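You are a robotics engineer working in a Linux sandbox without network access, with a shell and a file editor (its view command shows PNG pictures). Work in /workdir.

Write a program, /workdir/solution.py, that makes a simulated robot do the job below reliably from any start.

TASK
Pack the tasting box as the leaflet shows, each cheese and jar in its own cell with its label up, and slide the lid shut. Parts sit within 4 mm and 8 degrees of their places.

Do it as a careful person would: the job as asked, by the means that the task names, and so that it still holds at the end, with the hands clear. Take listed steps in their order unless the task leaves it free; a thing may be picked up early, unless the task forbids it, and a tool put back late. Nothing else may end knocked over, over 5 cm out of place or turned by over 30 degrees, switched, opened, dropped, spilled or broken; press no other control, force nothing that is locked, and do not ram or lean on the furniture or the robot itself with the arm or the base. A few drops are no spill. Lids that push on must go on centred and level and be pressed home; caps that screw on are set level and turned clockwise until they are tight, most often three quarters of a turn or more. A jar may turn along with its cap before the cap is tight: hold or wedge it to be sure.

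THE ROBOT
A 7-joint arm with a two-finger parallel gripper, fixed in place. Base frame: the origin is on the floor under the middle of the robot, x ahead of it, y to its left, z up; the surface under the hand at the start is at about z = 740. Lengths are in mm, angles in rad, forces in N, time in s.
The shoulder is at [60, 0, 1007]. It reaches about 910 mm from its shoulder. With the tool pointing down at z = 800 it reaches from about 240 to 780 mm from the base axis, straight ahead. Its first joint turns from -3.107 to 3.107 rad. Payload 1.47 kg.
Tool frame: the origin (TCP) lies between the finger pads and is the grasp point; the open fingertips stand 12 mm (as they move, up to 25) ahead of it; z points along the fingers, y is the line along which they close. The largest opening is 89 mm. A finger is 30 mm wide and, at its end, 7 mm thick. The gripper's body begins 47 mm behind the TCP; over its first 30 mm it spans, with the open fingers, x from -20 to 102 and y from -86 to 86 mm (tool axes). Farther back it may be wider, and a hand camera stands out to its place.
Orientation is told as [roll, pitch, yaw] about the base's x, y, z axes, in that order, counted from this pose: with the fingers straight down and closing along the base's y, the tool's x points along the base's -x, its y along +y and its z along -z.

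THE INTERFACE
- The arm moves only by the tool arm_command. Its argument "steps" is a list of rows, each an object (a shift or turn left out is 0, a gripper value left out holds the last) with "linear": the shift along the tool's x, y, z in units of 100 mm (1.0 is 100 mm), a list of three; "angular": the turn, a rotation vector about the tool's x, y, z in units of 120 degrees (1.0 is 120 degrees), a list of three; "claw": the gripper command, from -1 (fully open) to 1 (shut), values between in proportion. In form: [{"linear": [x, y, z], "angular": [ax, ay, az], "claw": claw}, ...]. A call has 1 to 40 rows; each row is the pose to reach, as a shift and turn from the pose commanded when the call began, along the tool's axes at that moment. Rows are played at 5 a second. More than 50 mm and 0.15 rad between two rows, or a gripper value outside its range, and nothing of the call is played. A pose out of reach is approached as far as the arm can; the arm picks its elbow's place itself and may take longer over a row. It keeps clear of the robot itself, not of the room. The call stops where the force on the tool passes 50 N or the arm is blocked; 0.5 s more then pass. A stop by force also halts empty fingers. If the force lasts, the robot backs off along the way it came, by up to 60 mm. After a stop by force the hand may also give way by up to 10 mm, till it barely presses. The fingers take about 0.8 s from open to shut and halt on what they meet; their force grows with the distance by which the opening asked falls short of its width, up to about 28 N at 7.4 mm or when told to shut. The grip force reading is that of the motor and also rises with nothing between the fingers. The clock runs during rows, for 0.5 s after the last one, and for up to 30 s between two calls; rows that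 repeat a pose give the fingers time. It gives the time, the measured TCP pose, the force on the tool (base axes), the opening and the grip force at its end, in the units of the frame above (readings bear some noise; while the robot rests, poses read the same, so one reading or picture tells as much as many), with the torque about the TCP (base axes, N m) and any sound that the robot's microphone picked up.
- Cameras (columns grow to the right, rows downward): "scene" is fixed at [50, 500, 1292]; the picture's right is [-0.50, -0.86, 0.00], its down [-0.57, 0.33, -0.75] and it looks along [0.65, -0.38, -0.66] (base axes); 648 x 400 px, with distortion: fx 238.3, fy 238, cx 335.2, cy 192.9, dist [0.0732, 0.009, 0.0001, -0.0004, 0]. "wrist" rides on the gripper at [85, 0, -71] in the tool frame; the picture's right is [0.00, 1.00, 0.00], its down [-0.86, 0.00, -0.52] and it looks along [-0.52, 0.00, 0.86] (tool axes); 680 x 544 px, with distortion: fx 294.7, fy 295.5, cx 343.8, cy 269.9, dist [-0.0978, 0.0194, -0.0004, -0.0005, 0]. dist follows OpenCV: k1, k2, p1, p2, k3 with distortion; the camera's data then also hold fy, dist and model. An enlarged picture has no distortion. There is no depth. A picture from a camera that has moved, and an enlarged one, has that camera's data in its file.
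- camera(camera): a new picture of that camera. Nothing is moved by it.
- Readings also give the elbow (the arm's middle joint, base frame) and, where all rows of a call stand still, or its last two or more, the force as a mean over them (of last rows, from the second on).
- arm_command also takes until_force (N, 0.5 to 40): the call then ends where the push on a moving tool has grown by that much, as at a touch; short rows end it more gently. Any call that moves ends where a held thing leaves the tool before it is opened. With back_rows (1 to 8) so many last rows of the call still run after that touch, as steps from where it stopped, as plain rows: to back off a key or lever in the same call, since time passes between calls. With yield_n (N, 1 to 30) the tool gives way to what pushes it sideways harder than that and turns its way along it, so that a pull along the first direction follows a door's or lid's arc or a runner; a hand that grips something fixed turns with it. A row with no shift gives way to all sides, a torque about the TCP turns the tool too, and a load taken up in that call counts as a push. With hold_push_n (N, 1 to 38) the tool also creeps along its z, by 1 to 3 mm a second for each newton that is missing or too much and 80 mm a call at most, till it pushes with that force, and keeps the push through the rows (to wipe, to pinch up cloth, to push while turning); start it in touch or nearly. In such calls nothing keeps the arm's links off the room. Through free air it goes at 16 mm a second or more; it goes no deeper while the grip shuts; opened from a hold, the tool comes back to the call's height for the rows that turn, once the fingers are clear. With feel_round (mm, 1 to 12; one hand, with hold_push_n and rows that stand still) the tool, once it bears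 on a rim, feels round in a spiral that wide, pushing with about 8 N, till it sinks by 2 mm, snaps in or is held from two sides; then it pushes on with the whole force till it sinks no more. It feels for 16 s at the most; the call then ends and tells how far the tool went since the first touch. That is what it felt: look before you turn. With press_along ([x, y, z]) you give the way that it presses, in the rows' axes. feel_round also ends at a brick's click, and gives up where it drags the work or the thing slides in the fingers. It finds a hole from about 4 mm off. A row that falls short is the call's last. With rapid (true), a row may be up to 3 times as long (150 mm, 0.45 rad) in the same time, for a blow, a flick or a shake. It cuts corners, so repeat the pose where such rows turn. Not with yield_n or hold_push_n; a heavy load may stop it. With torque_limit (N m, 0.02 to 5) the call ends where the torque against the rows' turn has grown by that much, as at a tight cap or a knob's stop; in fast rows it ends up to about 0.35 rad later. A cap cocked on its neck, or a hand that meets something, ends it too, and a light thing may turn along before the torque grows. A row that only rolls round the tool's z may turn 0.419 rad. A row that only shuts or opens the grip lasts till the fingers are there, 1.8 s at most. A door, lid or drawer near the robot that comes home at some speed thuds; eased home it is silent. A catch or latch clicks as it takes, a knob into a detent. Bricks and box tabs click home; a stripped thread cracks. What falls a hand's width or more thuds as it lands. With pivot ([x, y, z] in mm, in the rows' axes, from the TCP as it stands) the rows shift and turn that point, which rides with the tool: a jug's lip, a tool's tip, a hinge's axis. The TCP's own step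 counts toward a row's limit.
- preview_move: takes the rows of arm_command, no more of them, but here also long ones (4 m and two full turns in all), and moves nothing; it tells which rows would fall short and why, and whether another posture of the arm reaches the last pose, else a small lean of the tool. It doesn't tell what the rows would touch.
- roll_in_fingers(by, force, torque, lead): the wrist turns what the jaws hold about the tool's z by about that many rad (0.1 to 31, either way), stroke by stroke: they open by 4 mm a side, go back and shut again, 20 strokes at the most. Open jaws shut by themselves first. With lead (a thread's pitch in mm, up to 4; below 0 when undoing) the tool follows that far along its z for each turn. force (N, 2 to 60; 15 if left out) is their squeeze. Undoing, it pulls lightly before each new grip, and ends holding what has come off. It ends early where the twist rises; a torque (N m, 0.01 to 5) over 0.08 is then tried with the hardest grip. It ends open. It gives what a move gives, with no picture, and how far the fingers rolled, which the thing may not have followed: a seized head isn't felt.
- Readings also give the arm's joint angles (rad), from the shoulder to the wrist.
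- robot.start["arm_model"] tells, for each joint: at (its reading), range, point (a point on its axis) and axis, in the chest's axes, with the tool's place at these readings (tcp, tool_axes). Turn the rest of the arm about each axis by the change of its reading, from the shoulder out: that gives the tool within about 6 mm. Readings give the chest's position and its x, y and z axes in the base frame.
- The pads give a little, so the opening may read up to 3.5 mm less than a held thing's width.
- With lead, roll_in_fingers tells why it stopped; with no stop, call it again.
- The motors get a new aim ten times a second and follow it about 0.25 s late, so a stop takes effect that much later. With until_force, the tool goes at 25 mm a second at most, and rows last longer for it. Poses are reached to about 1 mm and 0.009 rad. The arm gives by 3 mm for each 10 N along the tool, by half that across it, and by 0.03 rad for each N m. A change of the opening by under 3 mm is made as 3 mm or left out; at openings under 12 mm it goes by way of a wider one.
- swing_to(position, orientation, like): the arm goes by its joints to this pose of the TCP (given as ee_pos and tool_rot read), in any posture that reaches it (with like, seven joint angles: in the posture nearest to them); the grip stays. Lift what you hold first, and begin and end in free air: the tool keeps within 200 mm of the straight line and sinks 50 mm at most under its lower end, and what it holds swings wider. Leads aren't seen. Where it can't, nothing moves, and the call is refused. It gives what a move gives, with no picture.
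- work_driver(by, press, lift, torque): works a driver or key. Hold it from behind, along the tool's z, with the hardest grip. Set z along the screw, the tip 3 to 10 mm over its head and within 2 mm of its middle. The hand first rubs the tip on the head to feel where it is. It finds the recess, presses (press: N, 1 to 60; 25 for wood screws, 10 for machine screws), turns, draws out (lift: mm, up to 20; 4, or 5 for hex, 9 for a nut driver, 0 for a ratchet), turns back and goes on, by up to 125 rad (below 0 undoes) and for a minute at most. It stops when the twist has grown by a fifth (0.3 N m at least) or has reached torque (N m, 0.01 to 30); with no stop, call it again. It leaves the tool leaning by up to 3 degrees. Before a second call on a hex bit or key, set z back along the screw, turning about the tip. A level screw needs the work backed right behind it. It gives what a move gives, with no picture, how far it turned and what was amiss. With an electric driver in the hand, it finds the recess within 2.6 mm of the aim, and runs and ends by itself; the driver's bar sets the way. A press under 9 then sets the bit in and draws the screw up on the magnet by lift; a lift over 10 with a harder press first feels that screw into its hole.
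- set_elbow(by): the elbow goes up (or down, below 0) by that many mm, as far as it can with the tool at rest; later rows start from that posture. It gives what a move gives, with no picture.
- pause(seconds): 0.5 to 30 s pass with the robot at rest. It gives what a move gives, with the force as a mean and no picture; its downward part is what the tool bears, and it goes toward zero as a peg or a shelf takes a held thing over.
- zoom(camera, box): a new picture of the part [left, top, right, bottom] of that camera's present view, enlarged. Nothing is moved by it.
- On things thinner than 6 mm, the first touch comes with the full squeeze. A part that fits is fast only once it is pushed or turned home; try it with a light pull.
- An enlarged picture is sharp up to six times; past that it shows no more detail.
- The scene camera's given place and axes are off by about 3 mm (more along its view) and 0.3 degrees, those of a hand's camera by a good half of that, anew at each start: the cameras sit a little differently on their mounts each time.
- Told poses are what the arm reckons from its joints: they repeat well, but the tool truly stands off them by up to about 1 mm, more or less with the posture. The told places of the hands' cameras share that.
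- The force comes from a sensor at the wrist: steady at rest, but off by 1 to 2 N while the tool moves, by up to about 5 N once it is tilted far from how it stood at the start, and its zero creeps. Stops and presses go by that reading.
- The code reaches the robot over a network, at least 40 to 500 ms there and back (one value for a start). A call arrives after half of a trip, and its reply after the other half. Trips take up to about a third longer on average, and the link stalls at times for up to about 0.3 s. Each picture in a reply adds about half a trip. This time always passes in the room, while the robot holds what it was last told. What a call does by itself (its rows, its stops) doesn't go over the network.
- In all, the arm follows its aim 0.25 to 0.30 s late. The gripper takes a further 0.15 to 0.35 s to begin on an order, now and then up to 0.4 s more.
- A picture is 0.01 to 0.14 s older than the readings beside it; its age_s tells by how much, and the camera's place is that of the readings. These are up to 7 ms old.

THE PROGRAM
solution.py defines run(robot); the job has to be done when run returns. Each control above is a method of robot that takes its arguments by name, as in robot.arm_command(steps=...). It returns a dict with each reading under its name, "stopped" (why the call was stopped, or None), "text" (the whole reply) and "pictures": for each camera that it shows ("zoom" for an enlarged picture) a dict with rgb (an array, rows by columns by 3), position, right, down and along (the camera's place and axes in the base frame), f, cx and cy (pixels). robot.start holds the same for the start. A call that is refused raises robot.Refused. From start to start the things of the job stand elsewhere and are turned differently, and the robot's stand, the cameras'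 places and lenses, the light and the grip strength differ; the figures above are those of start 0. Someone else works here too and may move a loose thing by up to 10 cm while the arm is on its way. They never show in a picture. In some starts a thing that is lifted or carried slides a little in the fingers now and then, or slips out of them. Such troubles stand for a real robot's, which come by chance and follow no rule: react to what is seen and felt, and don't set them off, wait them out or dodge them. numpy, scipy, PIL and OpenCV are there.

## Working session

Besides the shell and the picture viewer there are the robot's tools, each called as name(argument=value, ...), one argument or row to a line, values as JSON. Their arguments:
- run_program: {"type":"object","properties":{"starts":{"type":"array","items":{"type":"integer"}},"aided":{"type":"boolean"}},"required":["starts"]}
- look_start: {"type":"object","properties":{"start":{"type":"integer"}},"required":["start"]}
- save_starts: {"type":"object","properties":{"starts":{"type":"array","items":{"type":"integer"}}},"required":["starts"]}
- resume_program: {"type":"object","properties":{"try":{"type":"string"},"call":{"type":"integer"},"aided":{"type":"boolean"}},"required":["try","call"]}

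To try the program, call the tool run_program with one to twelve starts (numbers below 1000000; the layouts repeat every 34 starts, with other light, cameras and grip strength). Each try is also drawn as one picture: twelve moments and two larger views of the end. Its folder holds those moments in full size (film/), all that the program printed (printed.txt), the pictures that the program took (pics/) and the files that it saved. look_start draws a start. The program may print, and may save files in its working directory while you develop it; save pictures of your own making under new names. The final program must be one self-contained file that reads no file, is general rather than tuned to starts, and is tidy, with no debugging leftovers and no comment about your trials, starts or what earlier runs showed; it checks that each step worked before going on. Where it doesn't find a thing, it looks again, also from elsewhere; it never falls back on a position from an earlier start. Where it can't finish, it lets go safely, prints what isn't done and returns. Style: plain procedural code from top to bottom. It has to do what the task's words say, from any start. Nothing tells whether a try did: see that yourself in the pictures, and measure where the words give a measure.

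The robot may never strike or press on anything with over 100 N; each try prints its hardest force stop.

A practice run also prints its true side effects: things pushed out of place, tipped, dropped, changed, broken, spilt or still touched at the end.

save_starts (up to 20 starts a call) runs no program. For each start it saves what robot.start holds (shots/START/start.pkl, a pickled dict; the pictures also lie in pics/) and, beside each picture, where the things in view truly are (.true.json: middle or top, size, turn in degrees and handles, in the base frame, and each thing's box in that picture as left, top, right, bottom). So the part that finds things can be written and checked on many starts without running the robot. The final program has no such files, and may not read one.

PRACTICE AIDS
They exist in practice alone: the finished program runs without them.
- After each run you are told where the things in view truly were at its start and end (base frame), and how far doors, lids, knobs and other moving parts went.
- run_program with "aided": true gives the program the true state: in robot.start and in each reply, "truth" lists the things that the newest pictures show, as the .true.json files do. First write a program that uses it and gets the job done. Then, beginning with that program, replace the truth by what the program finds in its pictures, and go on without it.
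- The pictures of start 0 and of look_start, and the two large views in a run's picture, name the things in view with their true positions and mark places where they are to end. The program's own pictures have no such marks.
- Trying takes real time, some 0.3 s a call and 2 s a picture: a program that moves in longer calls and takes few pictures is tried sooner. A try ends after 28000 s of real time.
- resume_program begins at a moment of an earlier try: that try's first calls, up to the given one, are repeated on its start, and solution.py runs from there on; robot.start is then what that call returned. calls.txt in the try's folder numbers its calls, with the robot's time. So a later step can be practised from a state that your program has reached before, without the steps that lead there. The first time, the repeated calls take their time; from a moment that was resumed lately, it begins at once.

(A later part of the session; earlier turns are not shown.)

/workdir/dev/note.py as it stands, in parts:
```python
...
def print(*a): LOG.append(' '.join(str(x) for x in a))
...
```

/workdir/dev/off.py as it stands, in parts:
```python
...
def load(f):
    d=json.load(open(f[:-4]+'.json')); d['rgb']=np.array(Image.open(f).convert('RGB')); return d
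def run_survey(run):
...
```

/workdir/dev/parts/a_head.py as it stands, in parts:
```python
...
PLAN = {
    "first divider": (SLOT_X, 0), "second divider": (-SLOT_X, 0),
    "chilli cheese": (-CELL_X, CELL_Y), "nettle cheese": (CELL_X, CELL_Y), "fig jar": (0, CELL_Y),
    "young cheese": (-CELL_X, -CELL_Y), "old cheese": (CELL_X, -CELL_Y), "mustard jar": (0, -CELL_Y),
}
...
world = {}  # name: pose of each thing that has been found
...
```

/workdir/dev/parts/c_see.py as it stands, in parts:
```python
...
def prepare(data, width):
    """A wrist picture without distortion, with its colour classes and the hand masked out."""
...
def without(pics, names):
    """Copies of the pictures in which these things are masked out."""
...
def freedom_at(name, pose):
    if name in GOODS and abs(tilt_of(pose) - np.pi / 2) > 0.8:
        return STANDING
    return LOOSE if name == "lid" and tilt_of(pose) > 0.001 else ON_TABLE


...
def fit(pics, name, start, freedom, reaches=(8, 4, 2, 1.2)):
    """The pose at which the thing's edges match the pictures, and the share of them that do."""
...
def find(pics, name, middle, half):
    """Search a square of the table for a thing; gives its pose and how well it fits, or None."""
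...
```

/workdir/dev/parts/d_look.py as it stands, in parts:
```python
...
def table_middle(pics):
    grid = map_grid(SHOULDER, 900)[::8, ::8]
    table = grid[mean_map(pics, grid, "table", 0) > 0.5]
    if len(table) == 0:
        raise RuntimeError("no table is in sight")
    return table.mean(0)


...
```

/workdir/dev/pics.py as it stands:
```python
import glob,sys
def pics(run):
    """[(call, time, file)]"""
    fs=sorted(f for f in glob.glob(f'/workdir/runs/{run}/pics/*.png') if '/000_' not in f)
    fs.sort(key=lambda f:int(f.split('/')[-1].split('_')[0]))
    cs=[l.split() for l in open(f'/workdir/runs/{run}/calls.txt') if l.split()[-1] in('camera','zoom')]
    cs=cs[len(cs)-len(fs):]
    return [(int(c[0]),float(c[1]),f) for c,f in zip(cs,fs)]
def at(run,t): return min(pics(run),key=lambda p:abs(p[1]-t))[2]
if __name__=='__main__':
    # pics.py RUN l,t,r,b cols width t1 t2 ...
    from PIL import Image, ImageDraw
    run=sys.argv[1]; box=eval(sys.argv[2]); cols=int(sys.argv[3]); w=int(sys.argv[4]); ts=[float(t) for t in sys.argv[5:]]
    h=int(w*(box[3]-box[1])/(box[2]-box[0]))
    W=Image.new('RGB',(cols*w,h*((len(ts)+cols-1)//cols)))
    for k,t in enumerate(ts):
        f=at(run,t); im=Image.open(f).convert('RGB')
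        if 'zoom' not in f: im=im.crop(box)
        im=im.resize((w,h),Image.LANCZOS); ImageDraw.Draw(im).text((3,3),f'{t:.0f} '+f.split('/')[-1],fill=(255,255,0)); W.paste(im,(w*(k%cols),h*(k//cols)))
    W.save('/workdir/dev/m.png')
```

run_program(
  starts=[71,68,69,70,72,74,75,77,78,79,80,81],
)

```text
start 71: the program ran to its end; ended at 577 s after 292 calls; force stops 0; side effects: none; picture: runs/051_start71/film.png
truly, at the start (base frame, mm): open tasting box middle [602.0, 134.0, 773.0], turned -97.0 degrees; cross divider middle [543.0, 492.0, 761.0], turned -112.0 degrees; cross divider middle [520.0, 437.0, 761.0], turned -112.0 degrees; baby chilli cheese middle [417.0, 468.0, 760.0], turned 97.0 degrees; mini fig jam jar middle [464.0, 251.0, 762.0], turned -144.0 degrees; baby nettle cheese middle [405.0, 567.0, 760.0], turned 86.0 degrees; baby young cheese middle [459.0, 333.0, 760.0], turned 138.0 degrees; mini mustard jar middle [542.0, 302.0, 762.0], turned 109.0 degrees; baby old cheese middle [435.0, 159.0, 760.0], turned -62.0 degrees; sliding box lid middle [421.0, -29.0, 761.0], turned 90.0 degrees; lid rest middle [360.0, -5.0, 747.0], turned -100.0 degrees
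truly, at the end (base frame, mm): open tasting box middle [603.0, 136.0, 773.0], turned -97.0 degrees; sliding box lid middle [603.0, 133.0, 803.0], turned -97.0 degrees; leaflet middle [850.0, 224.0, 873.0], turned -94.0 degrees; lid rest middle [360.0, -5.0, 747.0], turned -100.0 degrees; divider block middle [531.0, 464.0, 748.0], turned -112.0 degrees
done packing [-0.1, 0.2, 0.3, 1.1, 0.7, 1.3, 0.9, 0.7]
The box is packed and shut.

start 68: the program ran to its end; ended at 1806 s after 742 calls; force stops 0; side effects: none; picture: runs/051_start68/film.png
truly, at the start (base frame, mm): open tasting box middle [465.0, 102.0, 773.0], turned -167.0 degrees; cross divider middle [491.0, 323.0, 761.0], turned -101.0 degrees; cross divider middle [480.0, 264.0, 761.0], turned -101.0 degrees; baby chilli cheese middle [400.0, 516.0, 760.0], turned 21.0 degrees; mini fig jam jar middle [303.0, 162.0, 762.0], turned -14.0 degrees; baby nettle cheese middle [293.0, 36.0, 760.0], turned 125.0 degrees; baby young cheese middle [288.0, 364.0, 760.0], turned -113.0 degrees; mini mustard jar middle [543.0, 440.0, 762.0], turned -76.0 degrees; baby old cheese middle [352.0, 240.0, 760.0], turned -173.0 degrees; sliding box lid middle [455.0, -87.0, 749.0], turned 172.0 degrees; divider block middle [485.0, 293.0, 748.0], turned -101.0 degrees
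truly, at the end (base frame, mm): open tasting box middle [467.0, 100.0, 773.0], turned -167.0 degrees; cross divider middle [437.0, 93.0, 760.0], turned 13.0 degrees; cross divider middle [498.0, 107.0, 760.0], turned 13.0 degrees; baby chilli cheese middle [536.0, 82.0, 765.0], turned -56.0 degrees; mini fig jam jar middle [475.0, 70.0, 767.0], turned 66.0 degrees; baby nettle cheese middle [415.0, 53.0, 765.0], turned 171.0 degrees; baby young cheese middle [520.0, 146.0, 765.0], turned -99.0 degrees; mini mustard jar middle [543.0, 440.0, 762.0], turned -76.0 degrees; baby old cheese middle [377.0, 179.0, 764.0], turned -160.0 degrees; sliding box lid middle [455.0, -87.0, 749.0], turned 172.0 degrees; divider block middle [485.0, 293.0, 748.0], turned -101.0 degrees; leaflet middle [745.0, 131.0, 873.0], turned -87.0 degrees
[122] LOST second divider ([479.7, 263.7, 803.9], [0.0, 0.0, 79.02]) 
[322] LOST young cheese ([337.7, 340.7, 819.8], [0.26, 0.11, 24.17]) 
[400] LOST old cheese ([393.9, 139.5, 822.1], [0.22, 0.22, -43.27]) 
Stopped: there is no way to grip the old cheese.
Not done: the old cheese is not in its place; the mustard jar is not in its place; the lid is not shut.

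start 69: the program ran to its end; ended at 525 s after 287 calls; force stops 0; side effects: none; picture: runs/051_start69/film.png
truly, at the start (base frame, mm): open tasting box middle [700.0, 237.0, 773.0], turned 159.0 degrees; cross divider middle [539.0, 428.0, 761.0], turned -65.0 degrees; cross divider middle [564.0, 373.0, 761.0], turned -65.0 degrees; baby chilli cheese middle [387.0, 443.0, 760.0], turned -10.0 degrees; mini fig jam jar middle [244.0, 346.0, 762.0], turned 91.0 degrees; baby nettle cheese middle [362.0, 358.0, 760.0], turned -135.0 degrees; baby young cheese middle [352.0, 550.0, 760.0], turned -150.0 degrees; mini mustard jar middle [537.0, 95.0, 762.0], turned 55.0 degrees; baby old cheese middle [665.0, 33.0, 760.0], turned -177.0 degrees; sliding box lid middle [930.0, 31.0, 758.0], turned -143.0 degrees
truly, at the end (base frame, mm): open tasting box middle [641.0, 196.0, 773.0], turned 159.0 degrees; sliding box lid middle [637.0, 197.0, 803.0], turned 159.0 degrees; divider block middle [551.0, 401.0, 748.0], turned -66.0 degrees; leaflet middle [884.0, 417.0, 873.0], turned -40.0 degrees; lid rest middle [822.0, -46.0, 747.0], turned -75.0 degrees
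done packing [-0.1, -0.0, 1.2, 0.3, 0.8, 1.2, 1.0, 0.9]
The box is packed and shut.

start 70: the program ran to its end; ended at 745 s after 401 calls; force stops 0; side effects: none; picture: runs/051_start70/film.png
truly, at the start (base frame, mm): open tasting box middle [661.0, 157.0, 773.0], turned 69.0 degrees; cross divider middle [635.0, 473.0, 761.0], turned -89.0 degrees; cross divider middle [636.0, 413.0, 761.0], turned -89.0 degrees; baby chilli cheese middle [459.0, 661.0, 760.0], turned -148.0 degrees; mini fig jam jar middle [492.0, 210.0, 762.0], turned 70.0 degrees; baby nettle cheese middle [661.0, 560.0, 760.0], turned 2.0 degrees; baby young cheese middle [512.0, 376.0, 760.0], turned -114.0 degrees; mini mustard jar middle [486.0, 541.0, 762.0], turned 0.0 degrees; baby old cheese middle [422.0, 303.0, 760.0], turned -31.0 degrees; sliding box lid middle [625.0, -217.0, 760.0], turned -130.0 degrees
truly, at the end (base frame, mm): open tasting box middle [644.0, 135.0, 773.0], turned 99.0 degrees; sliding box lid middle [643.0, 138.0, 803.0], turned 99.0 degrees; leaflet middle [909.0, 154.0, 873.0], turned -80.0 degrees; lid rest middle [575.0, -138.0, 747.0], turned -67.0 degrees; divider block middle [636.0, 443.0, 748.0], turned -89.0 degrees
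done packing [-0.3, -0.1, 1.1, 0.1, 1.6, 1.4, 1.8, 0.3]
The box is packed and shut.

start 72: the program ran to its end; ended at 641 s after 329 calls; force stops 0; side effects: none; picture: runs/051_start72/film.png
truly, at the start (base frame, mm): open tasting box middle [612.0, 118.0, 773.0], turned -105.0 degrees; cross divider middle [544.0, 366.0, 761.0], turned -38.0 degrees; cross divider middle [592.0, 330.0, 761.0], turned -38.0 degrees; baby chilli cheese middle [348.0, 478.0, 760.0], turned -58.0 degrees; mini fig jam jar middle [517.0, 475.0, 762.0], turned -37.0 degrees; baby nettle cheese middle [389.0, 356.0, 760.0], turned 31.0 degrees; baby young cheese middle [331.0, 291.0, 760.0], turned 16.0 degrees; mini mustard jar middle [450.0, 50.0, 762.0], turned 53.0 degrees; baby old cheese middle [409.0, 246.0, 760.0], turned 147.0 degrees; sliding box lid middle [804.0, -64.0, 760.0], turned 13.0 degrees; divider block middle [568.0, 348.0, 748.0], turned -38.0 degrees
truly, at the end (base frame, mm): open tasting box middle [614.0, 120.0, 773.0], turned -105.0 degrees; sliding box lid middle [613.0, 117.0, 803.0], turned -105.0 degrees; divider block middle [568.0, 348.0, 748.0], turned -38.0 degrees; leaflet middle [887.0, 340.0, 873.0], turned -50.0 degrees; lid rest middle [787.0, -158.0, 747.0], turned -37.0 degrees
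done packing [0.5, 0.0, 2.1, 0.9, 0.5, 1.1, 0.8, 0.7]
The box is packed and shut.

start 74: the program ran to its end; ended at 558 s after 305 calls; force stops 0; side effects: none; picture: runs/051_start74/film.png
truly, at the start (base frame, mm): open tasting box middle [209.0, -418.0, 773.0], turned 172.0 degrees; cross divider middle [472.0, -558.0, 761.0], turned -165.0 degrees; cross divider middle [415.0, -573.0, 761.0], turned -165.0 degrees; baby chilli cheese middle [466.0, -247.0, 760.0], turned 147.0 degrees; mini fig jam jar middle [369.0, -341.0, 762.0], turned 124.0 degrees; baby nettle cheese middle [418.0, -446.0, 760.0], turned 142.0 degrees; baby young cheese middle [268.0, -557.0, 760.0], turned -114.0 degrees; mini mustard jar middle [619.0, -418.0, 762.0], turned 157.0 degrees; baby old cheese middle [271.0, -282.0, 760.0], turned 38.0 degrees; sliding box lid middle [-42.0, -322.0, 763.0], turned -163.0 degrees; lid rest middle [-61.0, -284.0, 747.0], turned 145.0 degrees
truly, at the end (base frame, mm): open tasting box middle [210.0, -423.0, 773.0], turned 173.0 degrees; sliding box lid middle [206.0, -422.0, 803.0], turned 173.0 degrees; leaflet middle [122.0, -728.0, 873.0], turned 173.0 degrees; divider block middle [444.0, -565.0, 748.0], turned -165.0 degrees; lid rest middle [-61.0, -284.0, 747.0], turned 145.0 degrees
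done packing [0.1, -0.2, 1.1, 1.3, 2.1, 1.8, 1.4, 0.8]
The box is packed and shut.

start 75: the program ran to its end; ended at 658 s after 341 calls; force stops 0; side effects: none; picture: runs/051_start75/film.png
truly, at the start (base frame, mm): open tasting box middle [634.0, 89.0, 773.0], turned -108.0 degrees; cross divider middle [525.0, 376.0, 761.0], turned -87.0 degrees; cross divider middle [528.0, 316.0, 761.0], turned -87.0 degrees; baby chilli cheese middle [441.0, 516.0, 760.0], turned 56.0 degrees; mini fig jam jar middle [480.0, 142.0, 762.0], turned 113.0 degrees; baby nettle cheese middle [411.0, 309.0, 760.0], turned -67.0 degrees; baby young cheese middle [679.0, 478.0, 760.0], turned 132.0 degrees; mini mustard jar middle [480.0, 645.0, 762.0], turned 98.0 degrees; baby old cheese middle [412.0, 19.0, 760.0], turned 134.0 degrees; sliding box lid middle [617.0, -170.0, 759.0], turned -178.0 degrees; divider block middle [527.0, 346.0, 748.0], turned -87.0 degrees
truly, at the end (base frame, mm): open tasting box middle [636.0, 87.0, 773.0], turned -108.0 degrees; sliding box lid middle [634.0, 84.0, 803.0], turned -108.0 degrees; leaflet middle [883.0, 148.0, 873.0], turned -89.0 degrees; divider block middle [527.0, 344.0, 748.0], turned -87.0 degrees; lid rest middle [539.0, -199.0, 747.0], turned -83.0 degrees
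done packing [-0.4, 0.4, 1.6, 1.2, 0.5, 0.7, 0.7, 0.7]
The box is packed and shut.

start 77: the program ran to its end; ended at 515 s after 278 calls; force stops 0; side effects: none; picture: runs/051_start77/film.png
truly, at the start (base frame, mm): open tasting box middle [419.0, 147.0, 773.0], turned 79.0 degrees; cross divider middle [549.0, 438.0, 761.0], turned -65.0 degrees; cross divider middle [574.0, 383.0, 761.0], turned -65.0 degrees; baby chilli cheese middle [283.0, 248.0, 760.0], turned -15.0 degrees; mini fig jam jar middle [267.0, 510.0, 762.0], turned -102.0 degrees; baby nettle cheese middle [569.0, 196.0, 760.0], turned -139.0 degrees; baby young cheese middle [411.0, 582.0, 760.0], turned -148.0 degrees; mini mustard jar middle [394.0, 399.0, 762.0], turned 29.0 degrees; baby old cheese middle [313.0, 378.0, 760.0], turned 18.0 degrees; sliding box lid middle [345.0, -163.0, 759.0], turned 156.0 degrees; divider block middle [562.0, 410.0, 748.0], turned -65.0 degrees; leaflet middle [757.0, 143.0, 873.0], turned -93.0 degrees; lid rest middle [361.0, -64.0, 747.0], turned -115.0 degrees
truly, at the end (base frame, mm): open tasting box middle [418.0, 146.0, 773.0], turned 79.0 degrees; sliding box lid middle [420.0, 150.0, 803.0], turned 79.0 degrees; lid rest middle [361.0, -64.0, 747.0], turned -115.0 degrees; leaflet middle [757.0, 143.0, 873.0], turned -93.0 degrees; divider block middle [562.0, 410.0, 748.0], turned -65.0 degrees
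done packing [-0.2, 0.0, 1.7, 2.1, 0.8, 0.7, 0.7, 0.7]
The box is packed and shut.

start 78: the program did not end by itself; ended at 434 s after 245 calls; force stops 0; side effects: none; picture: runs/051_start78/film.png
truly, at the start (base frame, mm): open tasting box middle [321.0, 140.0, 773.0], turned -111.0 degrees; cross divider middle [511.0, 468.0, 761.0], turned -125.0 degrees; cross divider middle [476.0, 419.0, 761.0], turned -125.0 degrees; baby chilli cheese middle [249.0, 538.0, 760.0], turned -146.0 degrees; mini fig jam jar middle [367.0, 331.0, 762.0], turned 3.0 degrees; baby nettle cheese middle [347.0, 417.0, 760.0], turned 70.0 degrees; baby young cheese middle [254.0, 321.0, 760.0], turned -64.0 degrees; mini mustard jar middle [419.0, 589.0, 762.0], turned -46.0 degrees; baby old cheese middle [342.0, 593.0, 760.0], turned -174.0 degrees; sliding box lid middle [378.0, -146.0, 763.0], turned 88.0 degrees; divider block middle [493.0, 444.0, 748.0], turned -125.0 degrees
truly, at the end (base frame, mm): open tasting box middle [320.0, 139.0, 773.0], turned -111.0 degrees; cross divider middle [332.0, 168.0, 760.0], turned -111.0 degrees; cross divider middle [310.0, 110.0, 760.0], turned -111.0 degrees; baby chilli cheese middle [374.0, 186.0, 765.0], turned -178.0 degrees; mini fig jam jar middle [351.0, 128.0, 767.0], turned -58.0 degrees; baby nettle cheese middle [330.0, 69.0, 765.0], turned 137.0 degrees; baby young cheese middle [312.0, 208.0, 765.0], turned 1.0 degrees; mini mustard jar middle [291.0, 150.0, 767.0], turned -121.0 degrees; baby old cheese middle [269.0, 92.0, 765.0], turned -179.0 degrees; sliding box lid middle [378.0, -146.0, 763.0], turned 88.0 degrees

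start 79: the program ran to its end; ended at 729 s after 358 calls; force stops 0; side effects: none; picture: runs/051_start79/film.png
truly, at the start (base frame, mm): open tasting box middle [655.0, 138.0, 773.0], turned 96.0 degrees; cross divider middle [611.0, 368.0, 761.0], turned -79.0 degrees; cross divider middle [623.0, 309.0, 761.0], turned -79.0 degrees; baby chilli cheese middle [513.0, 431.0, 760.0], turned -87.0 degrees; mini fig jam jar middle [482.0, 56.0, 762.0], turned -14.0 degrees; baby nettle cheese middle [385.0, 275.0, 760.0], turned -125.0 degrees; baby young cheese middle [596.0, 487.0, 760.0], turned -12.0 degrees; mini mustard jar middle [498.0, 325.0, 762.0], turned -85.0 degrees; baby old cheese middle [617.0, -63.0, 760.0], turned 43.0 degrees; sliding box lid middle [595.0, -240.0, 759.0], turned -141.0 degrees; divider block middle [617.0, 338.0, 748.0], turned -79.0 degrees
truly, at the end (base frame, mm): open tasting box middle [658.0, 137.0, 773.0], turned 105.0 degrees; sliding box lid middle [658.0, 141.0, 803.0], turned 105.0 degrees; leaflet middle [875.0, 205.0, 873.0], turned -95.0 degrees; divider block middle [617.0, 338.0, 748.0], turned -79.0 degrees
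done packing [0.3, -0.4, 0.9, 1.4, 0.5, 0.9, 0.6, 0.4]
The box is packed and shut.

start 80: the program ran to its end; ended at 963 s after 445 calls; force stops 0; side effects: none; picture: runs/051_start80/film.png
truly, at the start (base frame, mm): open tasting box middle [532.0, 128.0, 773.0], turned 26.0 degrees; cross divider middle [640.0, 463.0, 761.0], turned -92.0 degrees; cross divider middle [638.0, 403.0, 761.0], turned -92.0 degrees; baby chilli cheese middle [488.0, 561.0, 760.0], turned 68.0 degrees; mini fig jam jar middle [535.0, 294.0, 762.0], turned -82.0 degrees; baby nettle cheese middle [600.0, 572.0, 760.0], turned -171.0 degrees; baby young cheese middle [390.0, 486.0, 760.0], turned 12.0 degrees; mini mustard jar middle [416.0, 681.0, 762.0], turned -173.0 degrees; baby old cheese middle [412.0, 362.0, 760.0], turned -158.0 degrees; sliding box lid middle [554.0, -123.0, 760.0], turned -73.0 degrees
truly, at the end (base frame, mm): open tasting box middle [533.0, 128.0, 773.0], turned 75.0 degrees; sliding box lid middle [534.0, 131.0, 803.0], turned 75.0 degrees; leaflet middle [781.0, 81.0, 873.0], turned -94.0 degrees; lid rest middle [480.0, -73.0, 747.0], turned -109.0 degrees; divider block middle [639.0, 433.0, 748.0], turned -92.0 degrees
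[336] LOST fig jar ([535.0, 293.6, 798.0], [0.18, -0.11, 0.13]) 
[447] LOST young cheese ([375.8, 52.6, 823.4], [-0.04, -0.2, 48.12]) 
[497] LOST young cheese ([355.3, 96.9, 782.1], [-0.09, -0.22, -5.11]) 
done packing [-1.3, -0.8, 1.6, 1.7, 0.4, 1.4, 2.1, 0.5]
The box is packed and shut.

start 81: the program ran to its end; ended at 760 s after 361 calls; force stops 0; side effects: none; picture: runs/051_start81/film.png
truly, at the start (base frame, mm): open tasting box middle [493.0, 152.0, 773.0], turned -104.0 degrees; cross divider middle [608.0, 391.0, 761.0], turned -98.0 degrees; cross divider middle [600.0, 332.0, 761.0], turned -98.0 degrees; baby chilli cheese middle [525.0, 592.0, 760.0], turned -116.0 degrees; mini fig jam jar middle [656.0, 501.0, 762.0], turned 115.0 degrees; baby nettle cheese middle [375.0, 543.0, 760.0], turned -153.0 degrees; baby young cheese middle [425.0, 333.0, 760.0], turned -76.0 degrees; mini mustard jar middle [506.0, 482.0, 762.0], turned 113.0 degrees; baby old cheese middle [343.0, 281.0, 760.0], turned -68.0 degrees; sliding box lid middle [451.0, -138.0, 764.0], turned 17.0 degrees
truly, at the end (base frame, mm): open tasting box middle [496.0, 153.0, 773.0], turned -103.0 degrees; sliding box lid middle [494.0, 150.0, 803.0], turned -103.0 degrees; divider block middle [604.0, 361.0, 748.0], turned -98.0 degrees; leaflet middle [830.0, 229.0, 873.0], turned -100.0 degrees; lid rest middle [408.0, -138.0, 747.0], turned -82.0 degrees
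done packing [-0.3, 0.3, 1.7, 2.5, 0.9, 0.7, 1.1, 0.8]
The box is packed and shut.
```

```bash
cd /workdir; ls runs/051_start78; cat runs/051_start78/printed.txt | tail; tail -12 runs/051_start78/calls.txt; echo; grep -n "" runs/051_start68/log.txt | sed -n '/LOST old/,$p' | cut -d'|' -f1 | cut -c1-150 | head -50
```

```text
calls.txt
film
film.png
leaf.png
packed.png
pics
printed.txt
solution.py
233 416.6 s arm_command
234 416.7 s zoom
235 420.3 s arm_command
236 420.4 s camera
237 423.2 s arm_command
238 423.3 s camera
239 427.6 s arm_command
240 427.7 s camera
241 430.4 s arm_command
242 430.6 s camera
243 433.3 s arm_command
244 433.5 s camera

41:[400] LOST old cheese ([393.9, 139.5, 822.1], [0.22, 0.22, -43.27]) 
42:[422] nearby old cheese q 0.72 ([380.1, 159.0, 763.0], [-176.96, 90.0, -78.64]) 
43:[450] take old cheese [367.54, 0.54, 779.74, 1.18, -0.46, 0.19]  
44:[471] spot old cheese q 0.18 moved 28.1 ([385.8, 186.6, 763.0], [-2.98, -90.0, 81.06]) 
45:[490] any way [386. 182. 774.] standing 0.17 leaning 0.48 lying 0.77  
46:[490] any way [185. 455. 774.] standing 0.00 leaning 0.33 lying 0.28  
47:[490] nearby old cheese q 0.77 ([379.9, 158.4, 766.6], [125.35, 82.44, -137.2]) 
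48:[490] take old cheese [367.36, 0.53, 781.86, 1.17, -0.46, 0.2]  
49:[505] spot old cheese q 0.18 moved 30.9 ([382.5, 189.0, 763.6], [54.65, -82.44, 29.62]) 
50:[526] any way [383. 184. 774.] standing 0.13 leaning 0.49 lying 0.74  
51:[526] any way [185. 454. 774.] standing 0.00 leaning 0.29 lying 0.36  
52:[526] nearby old cheese q 0.74 ([379.9, 158.4, 767.5], [103.67, 68.27, -159.76]) 
53:[526] take old cheese [367.39, 0.53, 782.48, 1.17, -0.46, 0.2]  
54:[541] spot old cheese q 0.18 moved 31.0 ([370.4, 187.6, 764.0], [76.33, -68.27, 35.76]) 
55:[562] any way [383. 184. 774.] standing 0.15 leaning 0.50 lying 0.77  
56:[562] any way [185. 454. 774.] standing 0.00 leaning 0.26 lying 0.29  
57:[562] nearby old cheese q 0.77 ([379.9, 158.3, 767.0], [-150.15, 83.99, -52.23]) 
58:[562] take old cheese [367.19, 0.53, 781.93, 1.17, -0.46, 0.19]  
59:[576] spot old cheese q 0.14 moved 30.5 ([372.7, 187.7, 763.4], [-29.85, -83.99, 135.99]) 
60:[596] any way [383. 184. 774.] standing 0.15 leaning 0.44 lying 0.76  
61:[596] any way [185. 454. 774.] standing 0.00 leaning 0.36 lying 0.29  
62:[596] nearby old cheese q 0.76 ([379.9, 158.3, 766.8], [-95.4, 33.28, 4.68]) 
63:[596] take old cheese [367.29, 0.53, 781.94, 1.17, -0.46, 0.2]  
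64:[611] spot old cheese q 0.19 moved 32.9 ([389.7, 189.5, 763.6], [-84.6, -33.28, 156.08]) 
65:[631] any way [383. 184. 774.] standing 0.15 leaning 0.51 lying 0.76  
66:[631] any way [185. 454. 774.] standing 0.00 leaning 0.33 lying 0.31  
67:[631] nearby old cheese q 0.76 ([379.9, 158.4, 767.0], [108.16, 74.04, -154.8]) 
68:[631] take old cheese [367.25, 0.53, 782.04, 1.17, -0.46, 0.19]  
69:[645] spot old cheese q 0.20 moved 32.4 ([387.0, 189.8, 763.6], [71.84, -74.04, 4.07]) 
70:[666] any way [383. 184. 774.] standing 0.16 leaning 0.48 lying 0.76  
71:[666] any way [185. 454. 774.] standing 0.00 leaning 0.33 lying 0.30  
72:[666] nearby old cheese q 0.76 ([380.1, 158.3, 767.0], [-172.09, 85.17, -74.16]) 
73:[666] take old cheese [367.3, 0.53, 782.07, 1.17, -0.46, 0.19]  
74:[680] spot old cheese q 0.21 moved 33.2 ([388.4, 190.3, 763.7], [-7.91, -85.17, 81.39]) 
75:[700] any way [383. 184. 774.] standing 0.12 leaning 0.49 lying 0.78  
76:[700] any way [185. 454. 774.] standing 0.00 leaning 0.27 lying 0.15  
77:[700] nearby old cheese q 0.78 ([379.9, 158.3, 766.6], [-109.35, 73.73, -11.32]) 
78:[700] take old cheese [367.46, 0.53, 781.5, 1.16, -0.46, 0.2]  
79:[713] spot old cheese q 0.20 moved 31.8 ([387.1, 189.1, 762.9], [-70.65, -73.73, 147.38]) 
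80:[734] any way [383. 184. 774.] standing 0.18 leaning 0.47 lying 0.74  
81:[734] any way [185. 454. 774.] standing 0.00 leaning 0.33 lying 0.31  
82:[734] nearby old cheese q 0.74 ([379.9, 158.5, 766.9], [-102.31, 66.43, -3.69]) 
83:[734] take old cheese [367.4, 0.53, 781.92, 1.17, -0.46, 0.2]  
84:[748] spot old cheese q 0.18 moved 30.4 ([375.0, 188.3, 763.5], [-77.69, -66.43, 179.12]) 
85:[768] any way [383. 184. 774.] standing 0.17 leaning 0.51 lying 0.76  
86:[768] any way [185. 454. 774.] standing 0.00 leaning 0.17 lying 0.25  
87:[768] nearby old cheese q 0.76 ([380.0, 158.4, 767.0], [109.74, 73.57, -153.38]) 
88:[768] take old cheese [367.4, 0.53, 781.79, 1.17, -0.46, 0.2]  
89:[782] spot old cheese q 0.26 moved 30.4 ([364.9, 184.5, 763.2], [70.26, -73.57, 56.96]) 
90:[803] any way [383. 184. 774.] standing 0.21 leaning 0.51 lying 0.76  
```

```bash
cd /workdir && ls -la --time-style=full-iso runs/051_start78 runs/051_start78/pics | awk '{print $5,$7,$9}' | sed -n '1,12p;$p'; for d in runs/051_*; do echo $d $(stat -c %y $d/calls.txt | cut -c12-19) $(stat -c %y $d/leaf.png | cut -c12-19) $(stat -c %y $d/packed.png 2>/dev/null| cut -c12-19) $(stat -c %y $d/log.txt 2>/dev/null | cut -c12-19); done; free -m; cat /sys/fs/cgroup/memory.max /sys/fs/cgroup/memory.events /sys/fs/cgroup/memory.peak 2>/dev/null; dmesg 2>/dev/null | tail -5; ulimit -a | head -20
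```

```text
  
  
4096 09:01:01.403944854 .
4096 08:49:55.135916752 ..
5352 00:00:00.000000000 calls.txt
4096 09:01:01.203944846 film
1572609 00:00:00.000000000 film.png
164913 08:50:51.355919123 leaf.png
370470 08:58:06.859937492 packed.png
4096 09:00:41.847944029 pics
0 08:48:55.787798252 printed.txt
101526 08:48:55.491249750 solution.py
428990 00:00:00.000000000 282_wrist.png
runs/051_start68 00:00:00 08:51:34 09:20:43
runs/051_start69 00:00:00 08:51:39 09:00:50 09:03:05
runs/051_start70 00:00:00 08:50:04 09:01:45 09:05:44
runs/051_start71 00:00:00 08:50:59 09:00:51 09:03:15
runs/051_start72 00:00:00 08:51:57 09:01:17 09:05:22
runs/051_start74 00:00:00 08:52:23 09:01:21 09:04:14
runs/051_start75 00:00:00 08:51:55 09:02:57 09:05:14
runs/051_start77 00:00:00 08:51:58 09:00:44 09:03:15
runs/051_start78 00:00:00 08:50:51 08:58:06
runs/051_start79 00:00:00 08:52:00 09:02:00 09:06:43
runs/051_start80 00:00:00 08:52:00 09:06:24 09:09:39
runs/051_start81 00:00:00 08:50:50 09:03:21 09:05:53
               total        used        free      shared  buff/cache   available
Mem:            3984         383        3488          13         347        3600
Swap:              0           0           0
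real-time non-blocking time  (microseconds, -R) unlimited
core file size              (blocks, -c) 0
data seg size               (kbytes, -d) unlimited
scheduling priority                 (-e) 0
file size                   (blocks, -f) unlimited
pending signals                     (-i) 15873
max locked memory           (kbytes, -l) 8192
max memory size             (kbytes, -m) unlimited
open files                          (-n) 20000
pipe size                (512 bytes, -p) 8
POSIX message queues         (bytes, -q) 819200
real-time priority                  (-r) 0
stack size                  (kbytes, -s) 8192
cpu time                   (seconds, -t) unlimited
max user processes                  (-u) 15873
virtual memory              (kbytes, -v) unlimited
file locks                          (-x) unlimited
```

```bash
cd /workdir && cat dev/off.py; cat dev/t1.py; ls runs/051_start78/pics | tail -12; python3 dev/pics.py 051_start68 0,0,680,544 3 500 411 415 419 470 480 484
```

```text
import pickle,sys,time,glob
exec(''.join(open(f).read() for f in sorted(glob.glob('/workdir/dev/parts/*.py'))))
from PIL import Image
def init(start):
    rig.clear(); world.clear()
    T=shift(*start['ee_pos']); T[:3,:3]=Rotation.from_euler('xyz',start['tool_rot']).as_matrix(); T=T@DOWN
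    rig['mount']=inv(T)@told_camera(start['pictures']['wrist']); rig['mount error']=np.eye(4); rig.update(held=None,packed=[],lost=set(),blocked=[])
def draw(pic,items,sc=1):
    im=cv2.resize(pic['rgb'].clip(0,255).astype('u1'),None,fx=sc,fy=sc); im[cv2.resize(pic['seen'],None,fx=sc,fy=sc)==0]//=2
    for name,pose in items:
        pts,_,_=edge_samples(SHAPES[name],apply(inv(pose),eye(pic)[:3,3]))
        for u,v in project(pic,apply(pose,pts)): cv2.circle(im,(int((u+.5)*sc),int((v+.5)*sc)),1,(255,0,255),-1)
    return im
TN={'box':'open tasting box','lid':'sliding box lid','leaflet':'leaflet','first divider':'cross divider','second divider':'cross divider'}
def truth_err(truth,name,pose):
    c=[t for t in truth if t['name']==TN.get(name) or (name in GOODS and name.split()[0] in t['name'])]
    if not c or pose is None: return None
    if name=='leaflet':
        P=pose@inv(SHEET); t=c[0]; return apply(inv(P),t['centre']).round(0), round(np.degrees(wrap(yaw_of(P)-np.radians(t['yaw']))),1)
    h=SHAPES[name]['hull']; m=apply(pose,[0,0,h[5]/2]); t=min(c,key=lambda t:np.linalg.norm(m-t['centre']))
    dy=np.degrees(wrap(yaw_of(pose)-np.radians(t['yaw'])))
    if name in DIVIDERS: dy=(dy+90)%180-90
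    if name in GOODS: dy=0
    return (m-t['centre']).round(1),round(float(dy),1),round(float(np.degrees(tilt_of(pose))-t['tilt']),1)
import json
def load(f):
    d=json.load(open(f[:-4]+'.json')); d['rgb']=np.array(Image.open(f).convert('RGB')); return d
def run_survey(run):
    fs=sorted(glob.glob(f'/workdir/runs/{run}/pics/*.png'),key=lambda f:int(f.split('/')[-1].split('_')[0]))
    d0=load(f'/workdir/runs/{run}/pics/000_wrist.png')
    rig.clear(); world.clear(); rig.update(held=None,packed=[],lost=set(),blocked=[]); rig['mount error']=np.eye(4)
    m=np.eye(4); m[:3,3]=85,0,-71; m[:3,:3]=Rotation.from_matrix(np.array([[0,1,0],[-.86,0,-.52],[-.52,0,.86]]).T).as_matrix(); rig['mount']=m
    out=[]
    for f in fs:
        if '/000_' in f: continue
        if 'zoom' in f: break
        d=load(f)
        if d['position'][2]<1150: break
        out.append(prepare(d,88.8))
    return out
exec(open('dev/off.py').read())
def note(*a): pass
for run in sys.argv[1:]:
    pics=run_survey(run); print(run,len(pics))
    found=[]
    for name in ["box","leaflet","lid",*PLAN]:
        rest=without(pics,found)
        pose,q=find(rest,name,table_middle(pics),750)
        print(name,round(q,2),pose[:3,3].round(0),round(np.degrees(yaw_of(pose))))
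        world[name]=pose; found.append(name)
    pickle.dump(dict(world),open(f'dev/w_{run}.pkl','wb'))
270_zoom.json
270_zoom.png
272_wrist.json
272_wrist.png
274_wrist.json
274_wrist.png
276_wrist.json
276_wrist.png
279_wrist.json
279_wrist.png
282_wrist.json
282_wrist.png
```

View /workdir/dev/m.png

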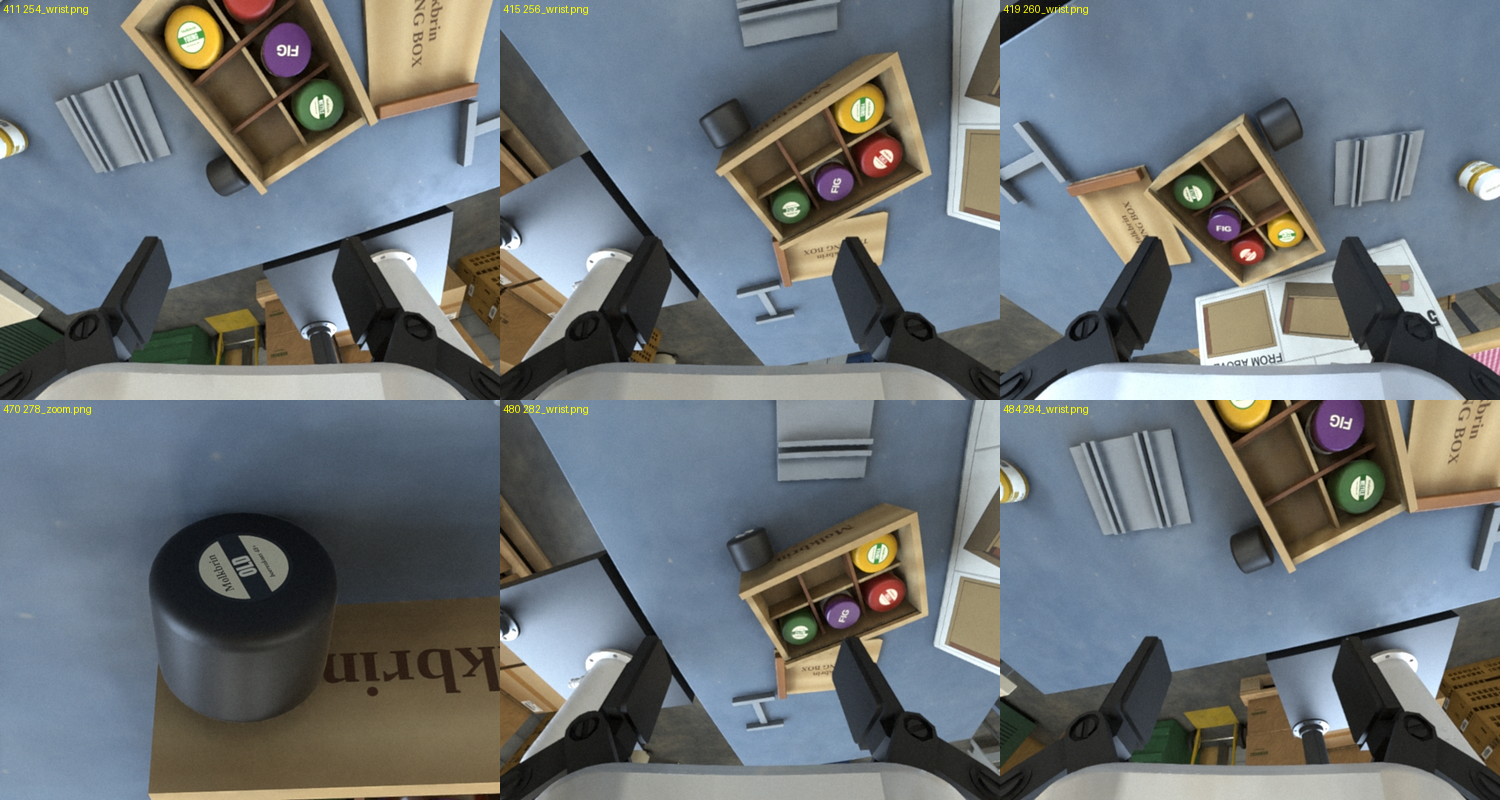

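```bash
cd /workdir && cat > dev/t12.py <<'EOF'
import resource
exec(open('dev/off.py').read())
def note(*a): pass
def mem(t): print(t, resource.getrusage(resource.RUSAGE_SELF).ru_maxrss//1024,'MB', round(time.process_time(),1))
mem('import')
pics=run_survey('051_start78'); mem(f'survey {len(pics)}')
found=[]
for name in ["box","leaflet","lid",*PLAN]:
    pose,q=find(without(pics,found),name,table_middle(pics),750); world[name]=pose; found.append(name); mem(f'{name} {q:.3f} {pose[:3,3].round(2)}')
p2=[prepare(load(f'runs/051_start78/pics/{k}_wrist.png'),88.8) for k in (272,274,276,279,282)]; mem('second')
for name in ["box","leaflet","lid"]:
    print(fit(p2,name,world[name],freedom_at(name,world[name]))[1]); find(p2,name,table_middle(p2),750); mem(name)
EOF
python3 dev/t12.py; grep -n '\["class"\]' dev/parts/*.py | cut -c1-170
```

```text
import 100 MB 0.6
survey 5 304 MB 1.0
box 0.736 [322.16 138.12 739.98] 397 MB 3.4
leaflet 0.355 [537.99  28.31 739.99] 548 MB 8.4
lid 0.692 [ 380.16 -149.05  755.57] 548 MB 11.6
first divider 0.452 [475.28 410.73 746.  ] 548 MB 14.8
second divider 0.401 [508.99 461.57 746.  ] 548 MB 18.0
chilli cheese 0.562 [250.03 534.88 739.99] 548 MB 18.4
nettle cheese 0.514 [348.37 414.41 739.99] 548 MB 18.7
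fig jar 0.630 [366.63 331.19 740.  ] 548 MB 19.0
young cheese 0.938 [255.86 319.5  740.  ] 548 MB 19.3
old cheese 0.472 [342.79 590.36 740.  ] 548 MB 19.8
mustard jar 0.669 [419.23 587.38 740.  ] 548 MB 20.2
second 548 MB 20.7
0.5113871635610766
box 564 MB 23.6
0.4301994301994302
leaflet 714 MB 30.1
0.564873417721519
lid 714 MB 34.4
dev/parts/c_see.py:29:    pic["class"] = colour_classes(pic)
dev/parts/c_see.py:168:        step += sample(pic["class"][colour], lines) * ((names[:, 0] == colour) * 1.0 - (names[:, 1] == colour))[:, None]
dev/parts/c_see.py:240:    light = sample(pic["class"]["pale"], project(pic, apply(pose, points))[None])[0]
dev/parts/c_see.py:259:            marks.append(mean(pic["class"]["paper" if colour == "white" else colour], circle(17, height) if facing else band))
dev/parts/c_see.py:261:            marks.append(mean(pic["class"]["pale"], circle(8.5, height)) - mean(pic["class"]["pale"], circle(17, height)))
dev/parts/c_see.py:295:        maps.append(np.where(sample(pic["seen"], pixels) > 0, sample(pic["class"][colour], pixels), np.nan))
dev/parts/c_see.py:511:    return -np.mean([sample(pic["class"]["brown"], project(pic, notch)[None]) for pic in pics])
```

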